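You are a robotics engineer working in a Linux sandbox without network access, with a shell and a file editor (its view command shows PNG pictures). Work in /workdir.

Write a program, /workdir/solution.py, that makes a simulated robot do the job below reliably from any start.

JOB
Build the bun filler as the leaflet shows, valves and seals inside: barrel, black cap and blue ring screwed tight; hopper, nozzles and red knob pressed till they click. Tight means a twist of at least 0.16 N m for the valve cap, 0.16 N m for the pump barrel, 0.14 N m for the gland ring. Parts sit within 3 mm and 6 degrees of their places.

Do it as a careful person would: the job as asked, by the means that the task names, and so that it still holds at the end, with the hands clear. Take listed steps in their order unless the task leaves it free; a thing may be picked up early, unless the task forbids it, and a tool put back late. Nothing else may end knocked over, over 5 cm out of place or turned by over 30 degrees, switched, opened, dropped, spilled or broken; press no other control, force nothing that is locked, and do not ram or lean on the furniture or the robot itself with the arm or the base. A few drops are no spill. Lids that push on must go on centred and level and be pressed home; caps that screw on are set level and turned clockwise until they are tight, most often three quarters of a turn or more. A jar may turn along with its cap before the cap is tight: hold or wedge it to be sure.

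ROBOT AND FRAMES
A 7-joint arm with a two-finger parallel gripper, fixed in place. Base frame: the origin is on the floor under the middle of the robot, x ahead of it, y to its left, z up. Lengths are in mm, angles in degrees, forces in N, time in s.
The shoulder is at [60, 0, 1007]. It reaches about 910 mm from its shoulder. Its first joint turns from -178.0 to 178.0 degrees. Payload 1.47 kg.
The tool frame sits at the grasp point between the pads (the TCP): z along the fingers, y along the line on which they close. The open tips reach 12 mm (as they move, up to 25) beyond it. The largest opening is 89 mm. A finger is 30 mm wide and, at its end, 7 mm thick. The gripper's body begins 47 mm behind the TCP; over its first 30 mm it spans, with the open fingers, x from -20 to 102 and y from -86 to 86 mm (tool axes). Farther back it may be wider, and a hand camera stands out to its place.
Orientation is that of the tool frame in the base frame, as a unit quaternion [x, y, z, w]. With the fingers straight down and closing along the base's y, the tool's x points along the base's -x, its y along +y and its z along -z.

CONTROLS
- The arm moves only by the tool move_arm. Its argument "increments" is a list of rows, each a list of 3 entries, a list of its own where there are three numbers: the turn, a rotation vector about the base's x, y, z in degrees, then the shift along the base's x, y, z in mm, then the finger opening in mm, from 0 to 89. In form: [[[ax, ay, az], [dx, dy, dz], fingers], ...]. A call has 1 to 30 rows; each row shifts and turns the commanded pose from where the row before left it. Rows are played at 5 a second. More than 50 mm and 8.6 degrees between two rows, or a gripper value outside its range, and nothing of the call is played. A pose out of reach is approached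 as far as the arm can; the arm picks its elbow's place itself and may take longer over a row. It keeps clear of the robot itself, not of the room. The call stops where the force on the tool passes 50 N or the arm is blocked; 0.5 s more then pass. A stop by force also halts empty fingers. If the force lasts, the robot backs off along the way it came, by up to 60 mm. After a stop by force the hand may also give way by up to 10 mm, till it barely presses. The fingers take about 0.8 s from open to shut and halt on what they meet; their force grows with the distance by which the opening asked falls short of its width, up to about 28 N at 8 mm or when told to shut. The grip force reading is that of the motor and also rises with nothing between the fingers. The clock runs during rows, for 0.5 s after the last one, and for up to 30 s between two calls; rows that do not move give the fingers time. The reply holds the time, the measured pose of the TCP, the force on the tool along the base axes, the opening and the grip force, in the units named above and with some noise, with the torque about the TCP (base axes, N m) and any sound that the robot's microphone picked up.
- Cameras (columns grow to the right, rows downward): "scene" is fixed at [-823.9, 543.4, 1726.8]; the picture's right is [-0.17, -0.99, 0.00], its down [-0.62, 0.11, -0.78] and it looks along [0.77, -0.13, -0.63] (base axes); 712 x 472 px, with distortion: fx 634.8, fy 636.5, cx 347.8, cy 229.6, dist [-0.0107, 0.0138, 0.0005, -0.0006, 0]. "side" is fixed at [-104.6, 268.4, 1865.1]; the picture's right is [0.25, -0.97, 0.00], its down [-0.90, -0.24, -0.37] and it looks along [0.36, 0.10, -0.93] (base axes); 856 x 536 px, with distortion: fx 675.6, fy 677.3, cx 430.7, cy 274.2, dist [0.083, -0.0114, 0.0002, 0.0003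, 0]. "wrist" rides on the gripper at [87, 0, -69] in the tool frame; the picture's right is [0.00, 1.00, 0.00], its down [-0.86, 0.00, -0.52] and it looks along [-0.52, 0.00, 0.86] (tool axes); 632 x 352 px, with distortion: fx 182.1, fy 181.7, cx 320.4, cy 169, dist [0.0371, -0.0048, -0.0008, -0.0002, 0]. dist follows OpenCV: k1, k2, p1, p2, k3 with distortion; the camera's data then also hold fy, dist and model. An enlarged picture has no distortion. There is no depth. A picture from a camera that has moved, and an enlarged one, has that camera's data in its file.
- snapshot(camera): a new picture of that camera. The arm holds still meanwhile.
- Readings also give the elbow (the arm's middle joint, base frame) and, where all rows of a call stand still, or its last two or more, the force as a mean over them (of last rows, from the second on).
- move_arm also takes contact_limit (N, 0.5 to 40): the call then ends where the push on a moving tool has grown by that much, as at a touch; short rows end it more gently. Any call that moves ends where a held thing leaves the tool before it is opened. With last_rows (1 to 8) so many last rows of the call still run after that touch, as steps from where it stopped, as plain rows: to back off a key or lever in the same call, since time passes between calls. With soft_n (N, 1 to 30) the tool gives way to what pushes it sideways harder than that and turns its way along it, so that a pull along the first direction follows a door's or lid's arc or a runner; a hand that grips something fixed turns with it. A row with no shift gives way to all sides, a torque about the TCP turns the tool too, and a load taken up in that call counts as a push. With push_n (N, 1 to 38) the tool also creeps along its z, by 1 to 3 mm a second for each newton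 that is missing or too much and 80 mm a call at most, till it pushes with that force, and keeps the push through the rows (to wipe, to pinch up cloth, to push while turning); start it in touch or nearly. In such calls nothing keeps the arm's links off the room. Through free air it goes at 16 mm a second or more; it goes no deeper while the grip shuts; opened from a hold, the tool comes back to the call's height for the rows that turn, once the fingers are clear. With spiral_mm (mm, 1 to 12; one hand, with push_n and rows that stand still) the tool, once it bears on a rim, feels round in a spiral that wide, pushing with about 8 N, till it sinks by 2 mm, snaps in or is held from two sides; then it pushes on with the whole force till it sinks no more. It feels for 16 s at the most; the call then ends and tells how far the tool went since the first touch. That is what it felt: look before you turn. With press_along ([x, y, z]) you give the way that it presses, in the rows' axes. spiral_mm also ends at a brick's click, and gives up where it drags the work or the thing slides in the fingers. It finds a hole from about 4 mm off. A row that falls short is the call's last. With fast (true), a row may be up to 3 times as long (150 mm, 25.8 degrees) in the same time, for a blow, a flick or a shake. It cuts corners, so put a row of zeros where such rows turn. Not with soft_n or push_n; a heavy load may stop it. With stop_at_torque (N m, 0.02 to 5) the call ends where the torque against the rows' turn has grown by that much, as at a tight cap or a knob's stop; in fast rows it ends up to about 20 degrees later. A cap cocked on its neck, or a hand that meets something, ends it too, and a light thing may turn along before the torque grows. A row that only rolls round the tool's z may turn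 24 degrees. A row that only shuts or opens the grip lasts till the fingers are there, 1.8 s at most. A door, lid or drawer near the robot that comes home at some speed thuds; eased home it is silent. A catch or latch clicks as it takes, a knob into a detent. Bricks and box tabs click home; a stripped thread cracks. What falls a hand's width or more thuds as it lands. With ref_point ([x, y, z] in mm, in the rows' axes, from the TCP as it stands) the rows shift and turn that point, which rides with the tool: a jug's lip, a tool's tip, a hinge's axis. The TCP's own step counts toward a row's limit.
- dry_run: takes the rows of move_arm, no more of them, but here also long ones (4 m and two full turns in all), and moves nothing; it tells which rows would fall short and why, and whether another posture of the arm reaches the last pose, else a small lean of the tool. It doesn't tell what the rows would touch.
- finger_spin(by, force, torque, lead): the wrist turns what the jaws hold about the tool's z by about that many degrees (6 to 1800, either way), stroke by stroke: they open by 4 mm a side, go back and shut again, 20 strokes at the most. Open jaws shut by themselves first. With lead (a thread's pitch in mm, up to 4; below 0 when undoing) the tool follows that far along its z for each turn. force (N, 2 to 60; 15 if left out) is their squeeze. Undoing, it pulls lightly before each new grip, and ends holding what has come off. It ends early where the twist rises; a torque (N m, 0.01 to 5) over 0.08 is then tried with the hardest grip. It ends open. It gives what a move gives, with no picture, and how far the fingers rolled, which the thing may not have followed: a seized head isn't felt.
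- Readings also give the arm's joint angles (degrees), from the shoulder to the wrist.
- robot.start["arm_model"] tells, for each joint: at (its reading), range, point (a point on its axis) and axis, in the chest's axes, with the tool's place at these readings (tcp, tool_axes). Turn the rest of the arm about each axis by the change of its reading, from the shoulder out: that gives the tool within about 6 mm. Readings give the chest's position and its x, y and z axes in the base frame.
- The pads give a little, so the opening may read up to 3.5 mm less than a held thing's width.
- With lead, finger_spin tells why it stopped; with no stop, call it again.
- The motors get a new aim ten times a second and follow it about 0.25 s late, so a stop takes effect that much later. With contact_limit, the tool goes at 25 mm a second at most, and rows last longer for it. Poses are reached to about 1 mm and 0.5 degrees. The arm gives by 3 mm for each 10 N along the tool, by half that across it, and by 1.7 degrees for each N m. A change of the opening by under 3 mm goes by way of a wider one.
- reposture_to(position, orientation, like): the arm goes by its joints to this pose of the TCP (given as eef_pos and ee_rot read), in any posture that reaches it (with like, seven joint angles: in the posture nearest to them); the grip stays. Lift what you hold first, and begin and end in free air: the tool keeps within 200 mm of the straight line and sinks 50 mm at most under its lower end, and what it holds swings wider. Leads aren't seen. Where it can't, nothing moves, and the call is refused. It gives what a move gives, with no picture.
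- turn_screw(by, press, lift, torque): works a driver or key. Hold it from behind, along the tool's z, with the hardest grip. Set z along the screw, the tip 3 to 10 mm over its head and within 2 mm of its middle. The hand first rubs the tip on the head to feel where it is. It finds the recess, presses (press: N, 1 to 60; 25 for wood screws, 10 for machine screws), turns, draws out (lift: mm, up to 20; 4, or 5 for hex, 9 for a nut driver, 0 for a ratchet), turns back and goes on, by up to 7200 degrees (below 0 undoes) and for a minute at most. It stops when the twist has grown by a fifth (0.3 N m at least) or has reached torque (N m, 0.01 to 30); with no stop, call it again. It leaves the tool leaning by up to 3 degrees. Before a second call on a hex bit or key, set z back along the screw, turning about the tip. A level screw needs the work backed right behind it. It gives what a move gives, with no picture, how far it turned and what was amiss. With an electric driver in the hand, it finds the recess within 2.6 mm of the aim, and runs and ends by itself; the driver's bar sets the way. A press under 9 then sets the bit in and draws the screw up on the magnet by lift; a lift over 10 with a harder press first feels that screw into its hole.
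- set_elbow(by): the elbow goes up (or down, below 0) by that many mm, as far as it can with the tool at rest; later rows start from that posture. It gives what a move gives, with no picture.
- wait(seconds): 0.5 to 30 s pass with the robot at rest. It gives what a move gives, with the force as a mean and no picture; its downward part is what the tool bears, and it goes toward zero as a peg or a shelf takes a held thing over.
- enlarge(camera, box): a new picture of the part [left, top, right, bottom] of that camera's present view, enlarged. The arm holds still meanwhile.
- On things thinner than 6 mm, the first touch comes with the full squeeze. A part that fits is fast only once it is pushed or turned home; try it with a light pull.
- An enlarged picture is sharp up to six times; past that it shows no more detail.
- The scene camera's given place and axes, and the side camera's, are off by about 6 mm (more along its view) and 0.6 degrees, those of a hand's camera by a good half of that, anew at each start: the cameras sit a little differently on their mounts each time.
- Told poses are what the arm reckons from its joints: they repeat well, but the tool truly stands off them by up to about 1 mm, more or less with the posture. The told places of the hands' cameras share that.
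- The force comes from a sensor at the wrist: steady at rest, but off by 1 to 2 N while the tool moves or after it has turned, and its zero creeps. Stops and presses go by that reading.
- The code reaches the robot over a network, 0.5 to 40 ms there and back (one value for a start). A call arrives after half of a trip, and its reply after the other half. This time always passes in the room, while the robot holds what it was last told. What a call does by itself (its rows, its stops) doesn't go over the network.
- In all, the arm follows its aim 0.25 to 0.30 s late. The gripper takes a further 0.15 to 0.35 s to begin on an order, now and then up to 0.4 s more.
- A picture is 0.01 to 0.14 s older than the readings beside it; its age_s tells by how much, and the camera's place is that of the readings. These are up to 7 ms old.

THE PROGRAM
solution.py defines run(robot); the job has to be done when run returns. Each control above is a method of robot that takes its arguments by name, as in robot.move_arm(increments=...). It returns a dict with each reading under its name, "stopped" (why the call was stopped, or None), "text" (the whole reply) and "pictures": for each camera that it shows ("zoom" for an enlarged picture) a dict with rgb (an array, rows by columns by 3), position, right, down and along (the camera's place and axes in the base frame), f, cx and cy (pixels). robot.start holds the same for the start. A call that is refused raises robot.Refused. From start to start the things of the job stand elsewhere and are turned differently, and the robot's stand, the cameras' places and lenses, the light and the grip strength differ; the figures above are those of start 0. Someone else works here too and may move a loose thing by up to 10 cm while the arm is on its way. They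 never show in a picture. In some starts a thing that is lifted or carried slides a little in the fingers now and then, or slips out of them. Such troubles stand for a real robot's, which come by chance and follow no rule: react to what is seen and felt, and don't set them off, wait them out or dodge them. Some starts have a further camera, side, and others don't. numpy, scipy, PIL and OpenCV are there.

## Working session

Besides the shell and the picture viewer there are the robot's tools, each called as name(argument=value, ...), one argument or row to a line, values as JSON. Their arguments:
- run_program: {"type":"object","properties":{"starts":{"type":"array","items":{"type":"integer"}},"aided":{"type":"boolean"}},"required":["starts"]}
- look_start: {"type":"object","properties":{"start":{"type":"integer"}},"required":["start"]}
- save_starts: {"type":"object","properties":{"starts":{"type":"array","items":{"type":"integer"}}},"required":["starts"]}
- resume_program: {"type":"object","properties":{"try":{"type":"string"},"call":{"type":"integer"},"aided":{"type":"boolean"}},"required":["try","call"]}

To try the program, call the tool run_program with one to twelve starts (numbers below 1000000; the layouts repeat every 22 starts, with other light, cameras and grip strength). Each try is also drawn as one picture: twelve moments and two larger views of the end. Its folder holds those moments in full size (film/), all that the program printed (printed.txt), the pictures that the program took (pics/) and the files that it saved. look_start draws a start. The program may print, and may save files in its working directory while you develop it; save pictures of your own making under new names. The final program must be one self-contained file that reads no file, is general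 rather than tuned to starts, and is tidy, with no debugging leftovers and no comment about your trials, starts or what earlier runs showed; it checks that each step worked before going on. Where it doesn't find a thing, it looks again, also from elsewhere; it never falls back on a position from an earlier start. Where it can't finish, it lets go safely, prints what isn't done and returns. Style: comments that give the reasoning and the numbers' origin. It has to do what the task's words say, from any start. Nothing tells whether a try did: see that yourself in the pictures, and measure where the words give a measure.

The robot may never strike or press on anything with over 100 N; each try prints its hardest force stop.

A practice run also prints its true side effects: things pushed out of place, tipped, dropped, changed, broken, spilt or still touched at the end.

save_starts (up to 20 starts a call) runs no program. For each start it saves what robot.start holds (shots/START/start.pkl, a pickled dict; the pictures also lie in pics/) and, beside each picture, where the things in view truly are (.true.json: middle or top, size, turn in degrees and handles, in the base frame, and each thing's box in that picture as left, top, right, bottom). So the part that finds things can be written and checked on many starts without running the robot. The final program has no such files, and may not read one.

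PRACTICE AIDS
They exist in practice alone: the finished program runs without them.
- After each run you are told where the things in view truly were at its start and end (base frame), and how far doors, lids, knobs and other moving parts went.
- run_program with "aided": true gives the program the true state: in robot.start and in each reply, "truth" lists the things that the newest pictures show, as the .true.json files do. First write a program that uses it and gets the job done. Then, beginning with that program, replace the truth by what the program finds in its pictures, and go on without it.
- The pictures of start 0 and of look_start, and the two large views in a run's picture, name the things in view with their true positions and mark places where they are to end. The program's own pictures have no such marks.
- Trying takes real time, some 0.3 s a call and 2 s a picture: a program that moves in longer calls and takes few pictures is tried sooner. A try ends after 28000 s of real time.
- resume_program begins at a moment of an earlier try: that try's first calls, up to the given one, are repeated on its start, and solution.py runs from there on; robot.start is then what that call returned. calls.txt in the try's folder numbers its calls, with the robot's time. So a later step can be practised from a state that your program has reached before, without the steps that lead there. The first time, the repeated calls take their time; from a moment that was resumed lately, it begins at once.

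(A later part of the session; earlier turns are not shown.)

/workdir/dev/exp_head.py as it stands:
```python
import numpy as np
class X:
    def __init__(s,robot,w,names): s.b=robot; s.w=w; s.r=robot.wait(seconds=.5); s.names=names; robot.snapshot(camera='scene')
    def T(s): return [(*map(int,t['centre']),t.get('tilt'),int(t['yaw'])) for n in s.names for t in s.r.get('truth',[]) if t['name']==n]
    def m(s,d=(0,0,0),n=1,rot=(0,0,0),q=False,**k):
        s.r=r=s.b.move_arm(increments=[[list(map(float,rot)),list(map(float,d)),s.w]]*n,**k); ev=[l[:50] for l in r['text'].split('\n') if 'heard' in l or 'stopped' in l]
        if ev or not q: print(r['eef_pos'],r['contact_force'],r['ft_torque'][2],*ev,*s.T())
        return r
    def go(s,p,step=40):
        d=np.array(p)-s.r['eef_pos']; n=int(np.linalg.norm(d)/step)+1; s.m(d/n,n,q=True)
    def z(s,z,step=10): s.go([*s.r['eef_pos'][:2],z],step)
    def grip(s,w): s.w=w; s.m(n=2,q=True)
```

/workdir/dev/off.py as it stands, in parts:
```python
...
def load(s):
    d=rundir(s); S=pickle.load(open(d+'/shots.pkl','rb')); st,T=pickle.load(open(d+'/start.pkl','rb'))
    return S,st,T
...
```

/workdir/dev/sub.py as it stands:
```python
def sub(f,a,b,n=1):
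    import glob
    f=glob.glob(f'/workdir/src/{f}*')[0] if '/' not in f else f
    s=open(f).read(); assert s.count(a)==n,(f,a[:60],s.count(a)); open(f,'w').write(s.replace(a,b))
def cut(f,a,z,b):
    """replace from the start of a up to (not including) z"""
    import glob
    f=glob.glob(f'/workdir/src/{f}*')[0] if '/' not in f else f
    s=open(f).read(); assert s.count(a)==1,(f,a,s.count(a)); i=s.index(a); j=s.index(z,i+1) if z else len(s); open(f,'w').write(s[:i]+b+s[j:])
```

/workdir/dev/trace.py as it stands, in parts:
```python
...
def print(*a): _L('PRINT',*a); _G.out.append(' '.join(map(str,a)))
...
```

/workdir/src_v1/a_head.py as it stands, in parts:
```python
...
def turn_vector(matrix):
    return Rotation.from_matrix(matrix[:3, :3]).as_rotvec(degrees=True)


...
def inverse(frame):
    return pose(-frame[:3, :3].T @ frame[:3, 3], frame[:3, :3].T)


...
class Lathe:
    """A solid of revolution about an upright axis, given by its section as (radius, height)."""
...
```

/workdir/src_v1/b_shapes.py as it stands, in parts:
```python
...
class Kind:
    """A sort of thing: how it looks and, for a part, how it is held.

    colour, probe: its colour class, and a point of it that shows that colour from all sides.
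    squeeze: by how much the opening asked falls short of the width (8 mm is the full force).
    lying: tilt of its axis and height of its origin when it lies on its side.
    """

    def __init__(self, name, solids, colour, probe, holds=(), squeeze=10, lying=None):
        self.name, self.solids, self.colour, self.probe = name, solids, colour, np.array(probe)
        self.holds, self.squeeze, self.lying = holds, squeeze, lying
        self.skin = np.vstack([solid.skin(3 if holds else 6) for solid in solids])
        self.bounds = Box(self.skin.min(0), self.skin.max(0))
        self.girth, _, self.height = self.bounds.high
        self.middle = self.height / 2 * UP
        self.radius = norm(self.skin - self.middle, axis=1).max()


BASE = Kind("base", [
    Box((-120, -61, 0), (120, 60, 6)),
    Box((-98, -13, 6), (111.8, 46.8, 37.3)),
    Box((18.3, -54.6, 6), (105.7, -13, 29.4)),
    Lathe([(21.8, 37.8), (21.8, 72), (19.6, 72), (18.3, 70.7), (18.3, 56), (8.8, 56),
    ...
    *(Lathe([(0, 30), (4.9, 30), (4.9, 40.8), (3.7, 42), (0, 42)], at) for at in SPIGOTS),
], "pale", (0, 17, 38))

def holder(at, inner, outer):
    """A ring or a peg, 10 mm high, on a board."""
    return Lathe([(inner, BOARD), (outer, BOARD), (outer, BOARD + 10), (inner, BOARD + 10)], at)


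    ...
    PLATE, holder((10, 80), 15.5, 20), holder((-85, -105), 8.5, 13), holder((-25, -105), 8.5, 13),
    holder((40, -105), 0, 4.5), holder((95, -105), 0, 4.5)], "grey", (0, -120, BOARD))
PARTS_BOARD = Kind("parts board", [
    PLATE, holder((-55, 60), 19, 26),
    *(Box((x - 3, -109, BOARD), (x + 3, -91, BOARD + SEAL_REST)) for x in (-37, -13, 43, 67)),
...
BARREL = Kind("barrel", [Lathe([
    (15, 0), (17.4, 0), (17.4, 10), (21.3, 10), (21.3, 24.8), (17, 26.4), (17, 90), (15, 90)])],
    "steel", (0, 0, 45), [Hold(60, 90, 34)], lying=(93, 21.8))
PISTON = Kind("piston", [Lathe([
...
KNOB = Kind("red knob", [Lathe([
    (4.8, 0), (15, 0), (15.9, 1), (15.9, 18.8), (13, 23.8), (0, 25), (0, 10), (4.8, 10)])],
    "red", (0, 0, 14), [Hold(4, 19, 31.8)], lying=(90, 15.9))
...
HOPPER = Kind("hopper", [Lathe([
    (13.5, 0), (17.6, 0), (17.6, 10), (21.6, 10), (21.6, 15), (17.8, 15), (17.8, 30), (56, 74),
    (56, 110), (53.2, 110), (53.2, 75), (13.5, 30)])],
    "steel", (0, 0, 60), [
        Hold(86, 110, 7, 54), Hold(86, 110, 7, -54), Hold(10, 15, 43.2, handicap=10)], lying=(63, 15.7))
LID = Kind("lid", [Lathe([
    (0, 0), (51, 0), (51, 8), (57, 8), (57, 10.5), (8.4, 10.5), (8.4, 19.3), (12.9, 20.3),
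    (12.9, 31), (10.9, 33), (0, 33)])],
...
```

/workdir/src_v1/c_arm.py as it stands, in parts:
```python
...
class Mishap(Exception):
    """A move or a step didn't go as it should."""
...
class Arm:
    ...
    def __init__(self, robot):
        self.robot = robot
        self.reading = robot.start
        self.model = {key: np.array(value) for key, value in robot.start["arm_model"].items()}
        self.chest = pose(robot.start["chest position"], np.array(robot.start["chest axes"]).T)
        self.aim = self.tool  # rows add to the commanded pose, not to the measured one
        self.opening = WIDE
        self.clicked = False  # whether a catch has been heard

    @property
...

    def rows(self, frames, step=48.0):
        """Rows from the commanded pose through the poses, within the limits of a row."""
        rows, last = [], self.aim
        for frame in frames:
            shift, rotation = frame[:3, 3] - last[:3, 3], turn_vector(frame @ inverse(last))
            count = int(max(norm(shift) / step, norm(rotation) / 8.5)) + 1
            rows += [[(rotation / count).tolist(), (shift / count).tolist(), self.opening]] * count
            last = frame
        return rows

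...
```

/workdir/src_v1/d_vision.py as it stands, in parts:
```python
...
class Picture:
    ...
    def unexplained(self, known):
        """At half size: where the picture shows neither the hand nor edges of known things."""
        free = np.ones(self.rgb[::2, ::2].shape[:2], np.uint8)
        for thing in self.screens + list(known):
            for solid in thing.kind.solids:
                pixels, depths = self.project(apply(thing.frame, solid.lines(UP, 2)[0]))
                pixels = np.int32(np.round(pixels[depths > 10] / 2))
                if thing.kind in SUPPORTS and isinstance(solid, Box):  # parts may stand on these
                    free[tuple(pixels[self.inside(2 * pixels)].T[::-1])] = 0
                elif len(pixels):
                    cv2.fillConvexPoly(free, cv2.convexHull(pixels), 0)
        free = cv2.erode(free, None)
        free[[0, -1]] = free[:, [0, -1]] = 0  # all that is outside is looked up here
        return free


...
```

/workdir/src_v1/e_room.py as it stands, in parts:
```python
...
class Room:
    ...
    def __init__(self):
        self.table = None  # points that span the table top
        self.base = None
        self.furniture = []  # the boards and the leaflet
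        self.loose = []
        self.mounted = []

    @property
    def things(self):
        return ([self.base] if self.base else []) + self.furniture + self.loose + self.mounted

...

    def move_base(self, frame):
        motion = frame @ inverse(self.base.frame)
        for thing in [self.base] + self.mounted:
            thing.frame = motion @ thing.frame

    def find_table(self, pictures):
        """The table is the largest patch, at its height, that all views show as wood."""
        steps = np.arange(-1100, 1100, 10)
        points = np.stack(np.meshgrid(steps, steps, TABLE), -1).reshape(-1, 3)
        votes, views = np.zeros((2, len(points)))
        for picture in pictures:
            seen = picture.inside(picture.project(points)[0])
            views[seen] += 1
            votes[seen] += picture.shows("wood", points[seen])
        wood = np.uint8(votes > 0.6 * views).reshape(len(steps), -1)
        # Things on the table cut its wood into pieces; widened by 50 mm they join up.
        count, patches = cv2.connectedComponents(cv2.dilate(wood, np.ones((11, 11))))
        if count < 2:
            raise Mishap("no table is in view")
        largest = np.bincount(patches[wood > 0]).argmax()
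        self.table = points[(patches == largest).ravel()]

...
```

```bash
cd /workdir; cat runs/014*/printed.txt | sed 's/, /,/g' | cut -c1-150; ./L 012_start2 203 211; ./L 012_start2 330 339
```

```text
hopper pull 5.5
[300.1,355.6,914.9] [-4.4,0.2,-0.9] -0.03 (254,380,857,0,-128)
[300.2,355.6,914.9] [-3.6,1.2,-3.2] -0.04 (254,380,857,0,-128)
[300.2,355.6,914.9] [-3.0,1.8,-5.1] -0.03 (254,380,857,0,-128)
[300.2,355.6,914.9] [-2.5,2.7,-6.9] -0.06 (254,380,857,0,-128)
[300.2,355.6,914.9] [-1.4,4.2,-10.8] -0.06 (254,380,857,0,-128)
[301.7,355.5,920.6] [-1.7,0.0,-1.9] 0.01 heard: pop (256,380,864,0,-128)
[301.5,355.3,921.9] [-1.5,-0.1,-2.7] 0.01 (255,380,865,0,-128)
[301.7,355.5,923.4] [0.2,-0.6,-2.7] -0.01 (256,380,866,0,-128)
[301.4,355.5,924.6] [-0.2,-0.4,-2.7] 0.0 (256,380,867,0,-128)
[301.5,355.3,925.9] [0.1,-0.2,-3.1] 0.0 (256,380,868,0,-128)
[301.7,355.3,927.1] [-0.2,0.0,-2.7] 0.0 (256,380,869,0,-128)
[301.5,355.2,928.5] [-0.1,0.2,-2.8] -0.01 (256,379,871,0,-128)
push
[301.8,355.3,926.1] [-0.2,-0.1,-2.6] 0.0 (256,380,868,0,-128)
[301.8,355.4,923.5] [-0.3,-0.1,-2.4] -0.01 (256,380,866,0,-128)
[301.5,355.6,922.3] [-0.6,-0.4,-0.6] 0.02 (256,380,865,0,-128)
[301.0,355.3,919.0] [-0.8,0.0,-3.1] 0.01 (255,380,861,0,-128)
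[301.7,355.6,917.0] [-2.3,-0.3,-2.0] 0.03 (256,380,860,0,-128)
[301.6,355.8,915.7] [-1.3,-0.1,-1.5] 0.03 (255,380,858,0,-128)
[300.4,355.6,914.5] [-3.3,-1.2,1.8] -0.02 heard: snap (255,380,857,0,-128)
[300.5,355.6,914.5] [-4.6,-2.8,6.1] 0.03 (255,380,857,0,-128)
[300.5,355.7,914.5] [-5.7,-4.4,10.0] 0.04 (255,380,857,0,-128)
[300.6,355.8,914.5] [-7.5,-7.1,15.7] 0.11 (255,380,857,0,-128)
cap undo 32.4
[356.7,494.2,841.6] [-2.7,-6.1,20.3] -0.42 (356,493,807,0,-85)
[356.6,494.3,841.5] [-3.1,-5.8,20.1] -0.44 (356,493,807,0,-83)
[356.5,494.4,841.5] [-2.9,-4.4,20.4] -0.56 (356,493,807,0,-82)
[356.5,494.3,841.5] [-2.7,-4.9,20.3] -0.38 (356,493,807,0,-80)
[356.4,494.3,841.5] [-2.2,-4.8,20.3] -0.24 (356,493,807,0,-78)
[356.4,494.2,841.5] [-3.3,-6.4,20.6] -0.21 (356,493,807,0,-77)
[356.3,494.3,841.5] [-2.9,-6.5,20.4] -0.2 (356,493,807,0,-75)
[356.3,494.3,841.4] [-2.7,-6.3,20.4] -0.16 (356,493,807,0,-74)
knob 31.6
[312.3,444.3,930.4] [0.2,-0.8,-1.6] 0.01 (313,444,914,0,3) (312,444,848,0,-8)
[312.2,444.5,932.6] [0.1,-0.5,-1.9] 0.0 (313,444,916,0,3) (312,444,850,0,-8)
[312.1,444.5,934.3] [-0.1,-0.4,-1.9] 0.01 (313,444,918,0,3) (312,444,852,0,-8)
[312.2,444.3,936.9] [0.3,-0.4,-1.5] 0.01 (313,444,921,0,3) (312,444,855,0,-8)
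gland
[311.8,444.3,890.2] [-0.5,-3.2,0.6] -0.23 (312,444,872,0,160) (312,444,829,0,-136)
[311.8,444.3,890.2] [-0.3,-3.4,1.0] -0.23 (312,444,872,0,161) (312,444,829,0,-136)
[311.8,444.4,890.2] [-0.3,-3.2,0.1] -0.21 (312,444,872,0,163) (312,444,829,0,-136)
[311.7,444.2,890.2] [0.8,-0.5,-0.2] -0.19 (312,444,872,0,164) (312,444,829,0,-136)
[311.7,444.3,890.2] [-0.2,-3.4,0.5] -0.16 (312,444,872,0,166) (312,444,829,0,-136)
[311.7,444.3,890.2] [-0.9,-3.5,0.5] -0.17 (312,444,872,0,167) (312,444,829,0,-136)
[311.7,444.3,890.3] [-0.1,-0.7,-0.3] -0.13 (312,444,872,0,169) (312,444,829,0,-136)
[311.7,444.4,890.3] [-0.8,-3.1,0.8] -0.15 (312,444,872,0,170) (312,444,829,0,-136)
203 m 1 [355.6,492.2,833.3] F [0.9,1.0,-1.7] w 32.4 23.5
204 m 1 [355.6,492.2,833.3] F [-0.3,-0.6,1.4] w 32.4 24.8
205 m 1 [355.6,492.2,833.3] F [-1.1,-1.1,4.1] w 32.4 23.8
205  > lower short 1.8 off [0.2,-0.3]
206 m 2 [355.5,492.2,833.3] F [2.3,1.0,0.1] w 32.4 24.1
207     . finger 0 by=720 forc=25 torq=0.24 lead=2 [356.6,491.9,829.7] F [0.4,0.0,-0.1] w 48.4 0.1 !! fingers rolled: 720.0 strokes: 5
208 m 2 [356.6,491.9,829.7] F [0.2,-0.3,0.0] w 48.4 0.1
209 m 2 [355.3,491.9,829.9] F [0.8,0.2,0.1] w 48.4 0.1
210     . finger 0 by=720 forc=25 torq=0.24 lead=2 [355.9,492.5,828.2] F [0.0,0.3,0.0] w 48.8 0.1 !! fingers rolled: 319.0 strokes: 4 stopped: the twist at the wrist rose to the torque asked for
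210  > screw True
211 m 2 [355.9,492.5,828.2] F [0.0,0.4,0.0] w 48.8 0.1
330 m 1 [311.0,442.6,873.9] F [-0.2,-0.9,-0.9] w 34.4 27.6
331 m 1 [311.0,442.6,873.9] F [-0.5,-1.3,1.9] w 34.4 27.7
331  > lower short 3.0 off [0.0,0.0]
332 m 2 [311.0,442.6,873.9] F [0.3,0.7,-2.0] w 34.4 27.8
333     . finger 0 by=720 forc=25 torq=0.24 lead=2 [311.5,443.9,871.5] F [-0.2,0.5,0.4] w 52.0 0.0 !! fingers rolled: 720.0 strokes: 6
334 m 2 [311.5,443.9,871.5] F [-0.1,0.3,0.5] w 52.0 0.0
335 m 2 [311.2,443.5,871.3] F [0.0,0.4,0.0] w 52.0 0.0
336 m 2 [311.0,442.5,871.5] F [-0.2,-0.4,0.0] w 52.0 0.0
337 m 2 [311.3,443.6,871.7] F [-0.2,-0.2,0.0] w 52.0 0.1
338     . finger 0 by=720 forc=25 torq=0.24 lead=2 [311.6,443.3,869.6] F [0.3,-0.2,-0.3] w 52.0 0.0 !! fingers rolled: 356.0 strokes: 5 stopped: the twist at the wrist rose to the torque asked for
338  > screw True
339 m 2 [311.6,443.3,869.7] F [0.3,-0.4,0.0] w 49.9 0.0
```

```bash
cd /workdir && cat dev/exp_head.py - > solution.py <<'E'
def run(robot):
    x=X(robot,15.8,['hopper lid']); x.m((0,0,3),q=True); x.m((.4,.7,0),q=True)
    for i in range(20):
        x.m(rot=(0,0,5),q=True); x.m((0,0,-2),n=2,q=i%5); x.m((0,0,4),q=True)
    print('offsets')
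    for d in ((1.2,0),(-1.2,0),(0,1.2),(0,-1.2)):
        x.m((*d,12),q=True); x.m((0,0,-2),n=8); x.m((0,0,4),q=True); x.m((-d[0],-d[1],0),q=True)
    print('tilts')
    for d in ((1.5,0),(-1.5,0),(0,1.5),(0,-1.5)):
        x.m((0,0,12),rot=(*d,0),ref_point=[0,0,-40],q=True); x.m((0,0,-2),n=8); x.m((0,0,4),q=True); x.m(rot=(-d[0],-d[1],0),ref_point=[0,0,-40],q=True)
    print('hard'); x.m((0,0,-2),n=11); x.m((0,0,2),n=9); x.m((0,0,2),n=2); x.grip(42); x.m((0,0,10),n=3)
E
```

```text
(no output)
```

resume_program(
  try="012_start2",
  call=585,
  aided=true,
)

```text
start 2: the program ran to its end; ended at 1025 s after 101 calls; force stops 0; side effects: none; picture: runs/015_start2/film.png
truly, at the start (base frame, mm): bun filler base middle [312.0, 417.0, 776.0], turned 48.0 degrees; poppet valve middle [726.0, 272.0, 766.0], turned 37.0 degrees; sealing ring middle [51.0, 593.0, 758.0], turned -49.0 degrees; poppet valve middle [506.0, 54.0, 758.0], turned 162.0 degrees; sealing ring middle [104.0, 532.0, 758.0], turned -49.0 degrees; pump piston middle [665.0, 274.0, 810.0], turned -42.0 degrees; hopper lid middle [203.0, 580.0, 764.0], turned -162.0 degrees; filling nozzle middle [424.0, 361.0, 777.0], turned -63.0 degrees; filling nozzle middle [542.0, 138.0, 785.0], turned -21.0 degrees; valve cap middle [549.0, 198.0, 763.0], turned -119.0 degrees; pump barrel middle [668.0, 114.0, 793.0], turned 174.0 degrees; gland ring middle [575.0, -6.0, 748.0], turned 101.0 degrees; plunger knob middle [521.0, 398.0, 753.0], turned -14.0 degrees; custard hopper middle [215.0, 791.0, 795.0], turned 134.0 degrees; grey fittings board middle [605.0, 220.0, 749.0], turned -42.0 degrees
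truly, at the end (base frame, mm): bun filler base middle [311.0, 418.0, 776.0], turned 48.0 degrees; pump piston middle [312.0, 444.0, 846.0], turned -5.0 degrees; hopper lid middle [253.0, 379.0, 920.0], turned -74.0 degrees; filling nozzle middle [424.0, 361.0, 777.0], turned -63.0 degrees; filling nozzle middle [542.0, 138.0, 785.0], turned -21.0 degrees; valve cap middle [356.0, 493.0, 807.0], turned -85.0 degrees; pump barrel middle [312.0, 444.0, 829.0], turned -136.0 degrees; gland ring middle [312.0, 444.0, 872.0], turned 159.0 degrees; plunger knob middle [312.0, 444.0, 913.0], turned 5.0 degrees; custard hopper middle [254.0, 380.0, 857.0], turned -127.0 degrees; grey parts board middle [143.0, 639.0, 749.0], turned -49.0 degrees; bun filler leaflet middle [555.0, 631.0, 873.0], turned -46.0 degrees
[252.9, 378.9, 945.5] [0.2, 0.2, 0.6] 0.02 (254, 380, 921, 0, -170)
[253.2, 378.6, 945.3] [-0.2, -0.3, 0.5] 0.0 (254, 379, 921, 0, -145)
[253.6, 378.9, 945.0] [0.3, -1.1, 2.7] 0.05 (254, 380, 921, 0, -120)
[253.8, 378.7, 945.5] [2.8, 1.2, 0.8] 0.07 (254, 379, 921, 0, -95)
[253.1, 377.8, 948.0] [1.5, 0.0, -1.4] 0.06 heard: pop (253, 379, 923, 0, -90)
[253.2, 378.6, 945.3] [1.1, -1.3, 0.0] 0.05 heard: snap (253, 379, 921, 0, -85)
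offsets
[254.3, 378.8, 945.2] [1.3, -1.0, 0.3] 0.06 (255, 379, 921, 0, -75)
[253.8, 379.3, 946.9] [3.2, -0.5, 2.1] 0.11 (254, 380, 922, 2, -74)
[251.4, 378.4, 948.5] [1.9, -0.7, -1.3] 0.06 heard: pop (252, 379, 924, 2, -74)
[253.3, 379.9, 946.0] [1.6, -1.2, 1.5] 0.06 (254, 380, 922, 1, -74)
[253.7, 377.4, 945.8] [2.1, 0.0, 2.1] 0.07 (254, 378, 921, 1, -74)
tilts
[253.3, 377.8, 946.5] [1.4, -0.5, 2.4] 0.06 heard: snap (254, 379, 922, 1, -74)
[253.5, 380.1, 946.2] [1.3, -2.0, 2.9] 0.07 (254, 380, 922, 1, -74)
[253.5, 378.3, 948.6] [1.1, -0.9, -1.0] 0.06 heard: pop (254, 379, 924, 1, -74)
[254.1, 378.9, 946.0] [0.0, -2.1, 2.4] 0.04 heard: snap (254, 379, 922, 1, -74)
[252.6, 378.6, 946.2] [2.0, 0.8, 2.5] 0.04 (253, 379, 922, 1, -74)
hard
[253.8, 379.2, 941.5] [-4.1, -10.7, 26.6] 0.07 (254, 380, 921, 0, -75)
[253.1, 378.3, 944.4] [1.1, -0.7, -1.2] 0.07 heard: pop (253, 379, 924, 0, -75)
[253.1, 378.3, 948.3] [0.7, -1.1, -1.5] 0.06 (253, 379, 928, 0, -74)
[253.3, 378.3, 978.5] [1.2, -1.1, -0.8] 0.06 (253, 379, 920, 0, -74)
```

```bash
cd /workdir; cat runs/015*/printed.txt | sed 's/, /,/g' | cut -c1-150; ls runs/007_start2; sed -n 1,12p runs/007*/printed.txt | cut -c1-170
```

```text
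[252.9,378.9,945.5] [0.2,0.2,0.6] 0.02 (254,380,921,0,-170)
[253.2,378.6,945.3] [-0.2,-0.3,0.5] 0.0 (254,379,921,0,-145)
[253.6,378.9,945.0] [0.3,-1.1,2.7] 0.05 (254,380,921,0,-120)
[253.8,378.7,945.5] [2.8,1.2,0.8] 0.07 (254,379,921,0,-95)
[253.1,377.8,948.0] [1.5,0.0,-1.4] 0.06 heard: pop (253,379,923,0,-90)
[253.2,378.6,945.3] [1.1,-1.3,0.0] 0.05 heard: snap (253,379,921,0,-85)
offsets
[254.3,378.8,945.2] [1.3,-1.0,0.3] 0.06 (255,379,921,0,-75)
[253.8,379.3,946.9] [3.2,-0.5,2.1] 0.11 (254,380,922,2,-74)
[251.4,378.4,948.5] [1.9,-0.7,-1.3] 0.06 heard: pop (252,379,924,2,-74)
[253.3,379.9,946.0] [1.6,-1.2,1.5] 0.06 (254,380,922,1,-74)
[253.7,377.4,945.8] [2.1,0.0,2.1] 0.07 (254,378,921,1,-74)
tilts
[253.3,377.8,946.5] [1.4,-0.5,2.4] 0.06 heard: snap (254,379,922,1,-74)
[253.5,380.1,946.2] [1.3,-2.0,2.9] 0.07 (254,380,922,1,-74)
[253.5,378.3,948.6] [1.1,-0.9,-1.0] 0.06 heard: pop (254,379,924,1,-74)
[254.1,378.9,946.0] [0.0,-2.1,2.4] 0.04 heard: snap (254,379,922,1,-74)
[252.6,378.6,946.2] [2.0,0.8,2.5] 0.04 (253,379,922,1,-74)
hard
[253.8,379.2,941.5] [-4.1,-10.7,26.6] 0.07 (254,380,921,0,-75)
[253.1,378.3,944.4] [1.1,-0.7,-1.2] 0.07 heard: pop (253,379,924,0,-75)
[253.1,378.3,948.3] [0.7,-1.1,-1.5] 0.06 (253,379,928,0,-74)
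[253.3,378.3,978.5] [1.2,-1.1,-0.8] 0.06 (253,379,920,0,-74)
calls.txt
film
film.png
pics
printed.txt
shots.pkl
solution.py
== pick seal [102.6, 530.8, 779.1] [0.0, 0.1, 0.3] 0.01 34.8 7.6 [] [([104.0, 532.0], 756.0, 1, -49.0)]
 lifted [103.3, 531.1, 999.9] [-0.4, 0.4, -0.1] 0.01 34.8 8.2 [] [([104.0, 532.0], 977.0, 0, -50.0)]
 above [253.8 378.8 835. ] [253.5, 378.7, 841.1] [0.4, 0.0, -0.2] 0.0 34.8 7.8 [] []
 down [253.3, 378.6, 836.0] [-0.9, -0.4, 0.3] 0.01 34.8 8.0 ['stopped in row 4: the force on'] [([254.0, 380.0], 813.0, 0, -40.0)]
 open [253.3, 378.5, 836.0] [-0.4, -0.2, 0.4] 0.0 43.2 0.2 [] [([255.0, 380.0], 796.0, 0, -40.0)]
 left [254.2, 378.5, 999.9] [-0.5, 0.0, 0.4] 0.0 43.2 0.1 [] [([255.0, 380.0], 796.0, 0, -40.0)]
== pick seal [51.5, 592.1, 778.3] [0.4, -0.4, -0.1] 0.05 34.8 8.0 [] [([52.0, 593.0], 755.0, 2, -49.0)]
 lifted [50.4, 591.5, 1000.3] [0.5, -1.0, 0.1] 0.05 34.8 8.2 [] [([51.0, 592.0], 976.0, 2, -49.0)]
 above [311.5 442.8 817. ] [310.5, 442.3, 822.6] [-0.4, 0.0, 0.3] 0.0 34.8 7.8 [] []
 down [312.0, 443.1, 818.0] [-0.2, 0.1, -0.3] -0.01 34.8 8.2 ['stopped in row 3: the force on'] [([313.0, 444.0], 794.0, 2, -132.0)]
 open [312.0, 443.1, 818.0] [0.2, 0.1, -0.4] 0.0 42.4 0.1 [] [([312.0, 444.0], 778.0, 0, -132.0)]
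 left [311.8, 442.6, 1000.5] [-0.4, 0.2, -0.4] -0.01 42.4 0.0 [] [([255.0, 380.0], 796.0, 0, -40.0)]
```

```bash
cd /workdir
python - <<'E'
exec(open('/workdir/dev/sub.py').read())
# shapes
sub('b_','(21.3, 24.8), (17, 26.4), (17, 90), (15, 90)','(21.3, 25.2), (17.5, 26.4), (17.5, 90),\n    (15, 90)')
sub('b_','Hold(60, 90, 34)','Hold(60, 90, 35)')
sub('b_','(4.8, 0), (15, 0), (15.9, 1), (15.9, 18.8)','(4.8, 0), (14.7, 0), (15.9, 2), (15.9, 18.5)')
sub('b_','''(13.5, 0), (17.6, 0), (17.6, 10), (21.6, 10), (21.6, 15), (17.8, 15), (17.8, 30), (56, 74),
    (56, 110), (53.2, 110), (53.2, 75), (13.5, 30)''','''(14.7, 0), (17.6, 0), (17.6, 10.5), (22.3, 10.5), (22.3, 15), (17.8, 15), (17.8, 30), (55.1, 75),
    (55.1, 110), (52.3, 110), (52.3, 76.2), (14.7, 30)''')
sub('b_','''    "steel", (0, 0, 60), [
        Hold(86, 110, 7, 54), Hold(86, 110, 7, -54), Hold(10, 15, 43.2, handicap=10)], lying=(63, 15.7))''',
'''    "steel", (0, 0, 60), lying=(63, 15.7),
    holds=[Hold(86, 110, 6.5, 53), Hold(86, 110, 6.5, -53), Hold(10, 15, 44.6, handicap=10)])''')
sub('b_','(51, 8), (57, 8), (57, 10.5), (8.4, 10.5)','(51, 8), (56.7, 9.4), (8.4, 10)')
sub('b_','''    lying: tilt of its axis and height of its origin when it lies on its side.
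    """

    def __init__(self, name, solids, colour, probe, holds=(), squeeze=10, lying=None):
        self.name, self.solids, self.colour, self.probe = name, solids, colour, np.array(probe)
        self.holds, self.squeeze, self.lying = holds, squeeze, lying
''','''    lying: tilt of its axis and height of its origin when it lies on its side.
    support: whether parts can stand on it.
    """

    def __init__(self, name, solids, colour, probe, holds=(), squeeze=10, lying=None, support=False):
        self.name, self.solids, self.colour, self.probe = name, solids, colour, np.array(probe)
        self.holds, self.squeeze, self.lying, self.support = holds, squeeze, lying, support
''')
sub('b_','''        self.radius = norm(self.skin - self.middle, axis=1).max()
''','''        self.radius = norm(self.skin - self.middle, axis=1).max()

    def plus(self, part, at, height):
        """This kind with a part of another mounted on it."""
        mounted = Lathe(part.solids[0].section + [0, height], at)
        return Kind(self.name, self.solids + [mounted], self.colour, self.probe, support=self.support)
''')
sub('b_','], "pale", (0, 17, 38))','], "grey", (62, -37, 30), support=True)')
sub('b_','''holder((95, -105), 0, 4.5)], "grey", (0, -120, BOARD))''','''holder((95, -105), 0, 4.5),
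], "grey", (0, -120, BOARD), support=True)''')
sub('b_','''], "grey", (0, -120, BOARD))
SUPPORTS = (BASE, FITTINGS_BOARD, PARTS_BOARD)
''','''], "grey", (0, -120, BOARD), support=True)
''')
sub('d_','thing.kind in SUPPORTS','thing.kind.support')
sub('e_','thing.kind in SUPPORTS','thing.kind.support')
sub('e_','''        self.base = None
''','''        self.base = None  # with all that has been mounted on it
''')
sub('e_','''        self.mounted = []
''','')
sub('e_',' + self.loose + self.mounted',' + self.loose')
cut('e_','    def move_base','    def find_table','')
# arm
sub('c_','''        self.aim = self.tool  # rows add to the commanded pose, not to the measured one
        self.opening = WIDE
        self.clicked = False  # whether a catch has been heard
''','''        self.opening = WIDE
        self.caught = 0  # how many catches have been heard to take, and not to let go again
''')
cut('c_','    def rows(self',None,'''    def row(self, shift=(0, 0, 0), rotation=(0, 0, 0)):
        return [[float(angle) for angle in rotation], [float(way) for way in shift], self.opening]

    def rows(self, frames, step=48.0, twist=8.5):
        """Rows from the present pose through the poses, none longer than step or twist."""
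        rows = []
        for last, frame in zip([self.tool] + frames, frames):
            shift, rotation = (frame - last)[:3, 3], turn_vector(frame @ inverse(last))
            count = int(max(norm(shift) / step, norm(rotation) / twist)) + 1
            rows += [self.row(shift / count, rotation / count)] * count
        return rows

    def note(self, reply):
        self.reading = reply
        sounds = " ".join(re.findall("heard:(.*)", reply["text"]))
        self.caught += len(re.findall("snap|click", sounds)) - sounds.count("pop")

    def play(self, rows, **options):
        """Plays rows. Returns why the arm stopped early, or None."""
        for first in range(0, len(rows), 30):
            self.note(self.robot.move_arm(increments=rows[first:first + 30], **options))
            if self.reading["stopped"] or "out of reach" in self.reading["text"]:
                return self.reading["stopped"] or "out of reach"
        return None

    def move(self, frames, step=48.0, **options):
        """Moves through poses where nothing should be in the way, and comes to rest."""
        stopped = self.play(self.rows(frames, step) + [self.row()], **options)
        if stopped:
            raise Mishap(f"the arm stopped on its way ({stopped})")

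    def nudge(self, shift=(0, 0, 0), rotation=(0, 0, 0)):
        """One short row. It adds to the commanded pose, so a push that is there stays."""
        self.play([self.row(shift, rotation)])

    def settle(self, frame):
        """Takes out what friction in the joints leaves of a move, up to a millimetre."""
        for _ in range(3):
            shift, rotation = (frame - self.tool)[:3, 3], turn_vector(frame @ inverse(self.tool))
            if norm(shift) < 0.6 and norm(rotation) < 0.5:
                break
            self.nudge(0.6 * shift, 0.6 * rotation)  # a joint that breaks loose goes a little far

    def can_follow(self, frames):
        """Asks the robot whether the arm gets through the poses from where it is."""
        frames = frames[::-1][::len(frames) // 30 + 1][::-1]
        return "would fall short" not in self.robot.dry_run(increments=self.rows(frames, np.inf, np.inf))

    def set_fingers(self, opening):
        self.opening = float(np.clip(opening, 0, WIDE))
        self.play([self.row()] * 2)

    def raise_elbow(self):
        """The arm drops its elbow when the wrist nears its end; this brings it back up."""
        posture = self.posture(self.tool)
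        sag = posture[1][3, 2] - self.reading["elbow"][2] if posture else 0
        if sag > 30 and abs(posture[0][6]) < 135:
            self.note(self.robot.set_elbow(by=float(sag)))

    def reposture(self, frame):
        """Goes to a pose in the plain elbow-up posture."""
        self.note(self.robot.reposture_to(
            position=frame[:3, 3].tolist(), like=self.posture(frame)[0].tolist(),
            orientation=Rotation.from_matrix(frame[:3, :3]).as_quat().tolist()))

    def spin(self, **options):
        """Turns what is between the fingers. Whether the twist rose to the torque asked for."""
        self.note(self.robot.finger_spin(**options))
        self.opening = min(self.width, WIDE)
        return "twist" in (self.reading["stopped"] or "")
''')
E
grep -h "fingers rolled" -A0 runs/00[67]*/printed.txt | cut -c1-260 | head -3; grep -n "reposture" dev/collect.py; python - <<'E'
import pickle,glob
for d in sorted(glob.glob('/workdir/runs/0[01][09]_start*')):
    s=pickle.load(open(d+'/start.pkl','rb'))[0]; print(d[-2:],s['eef_pos'],[int(a) for a in s['joint angles']],s['chest position'],end=' | ' if int(d[-1])%2==0 else '\n')
E
```

```text
 spin 118.1 [356.3, 491.1, 830.8] [0.9, -0.5, -0.1] 0.06 48.8 0.0 ['fingers rolled: 720.0', 'strokes: 5'] [([357.0, 493.0], 795.0, 0, -153.0)]
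 spin 168.5 [356.0, 492.4, 828.2] [0.5, 0.0, 0.0] 0.01 49.6 0.0 ['fingers rolled: 489.0', 'strokes: 5', 'stopped: the twist at the wrist rose to the torque asked for'] [([357.0, 493.0], 792.0, 0, 33.0)]
--
44 [157.8, 500.9, 1061.3] [78, 6, 1, 94, 0, 79, -101] [-0.1, -0.2, 1007.1] | 45 [460.7, -45.1, 1058.8] [-92, -45, 59, 114, 37, 92, 139] [-0.1, -0.0, 1006.9]
46 [114.6, 500.7, 1040.6] [83, 4, 0, 99, 0, 76, -96] [-0.0, -0.1, 1006.8] | 47 [121.1, 406.2, 1011.3] [81, -12, 0, 123, 0, 69, -98] [-0.0, -0.2, 1007.2]
48 [229.7, 303.9, 1056.1] [59, -25, 0, 126, 0, 78, -119] [-0.0, -0.1, 1006.9] | 49 [358.2, 343.6, 1021.6] [48, -4, 0, 112, 0, 71, -131] [0.1, -0.0, 1006.9]
50 [329.9, 312.3, 1045.1] [47, -12, 1, 117, 0, 75, -131] [0.1, -0.1, 1007.2] | 51 [368.6, 132.3, 1079.7] [67, -34, -31, 123, -17, 86, -138] [-0.2, -0.0, 1007.0]
52 [475.0, 243.8, 996.5] [21, 1, 8, 110, 0, 68, -149] [0.1, -0.2, 1007.1] | 53 [252.5, 298.3, 1084.7] [56, -23, 0, 120, 0, 83, -122] [-0.2, -0.1, 1007.1]
54 [211.4, 409.1, 1067.0] [68, -8, 0, 109, 0, 78, -110] [0.0, -0.0, 1007.0] | 55 [184.6, 496.5, 1071.3] [74, 6, 1, 91, 0, 81, -103] [0.2, 0.1, 1006.9]
56 [118.3, 340.5, 1016.0] [80, -25, 0, 133, 0, 72, -99] [-0.0, -0.1, 1007.0] | 57 [440.5, 301.8, 993.3] [33, 2, 4, 110, 0, 67, -141] [-0.1, 0.1, 1007.1]
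58 [415.1, 204.4, 1031.2] [65, -15, -31, 120, -8, 73, -142] [-0.1, -0.0, 1007.0] | 59 [218.8, 439.0, 1098.4] [67, -2, 2, 97, 0, 84, -110] [-0.2, -0.1, 1006.9]
60 [214.1, 367.9, 1065.3] [65, -15, 1, 117, 0, 78, -113] [-0.0, 0.0, 1007.0] | 61 [102.9, 470.5, 1022.2] [83, -1, 1, 109, 0, 72, -95] [0.1, 0.0, 1006.9]
62 [448.7, 289.7, 1045.1] [34, 1, 2, 102, 0, 76, -143] [0.1, 0.1, 1007.1] | 63 [397.3, 237.4, 1049.0] [46, -13, -10, 117, -2, 75, -142] [0.0, -0.0, 1007.0]
```

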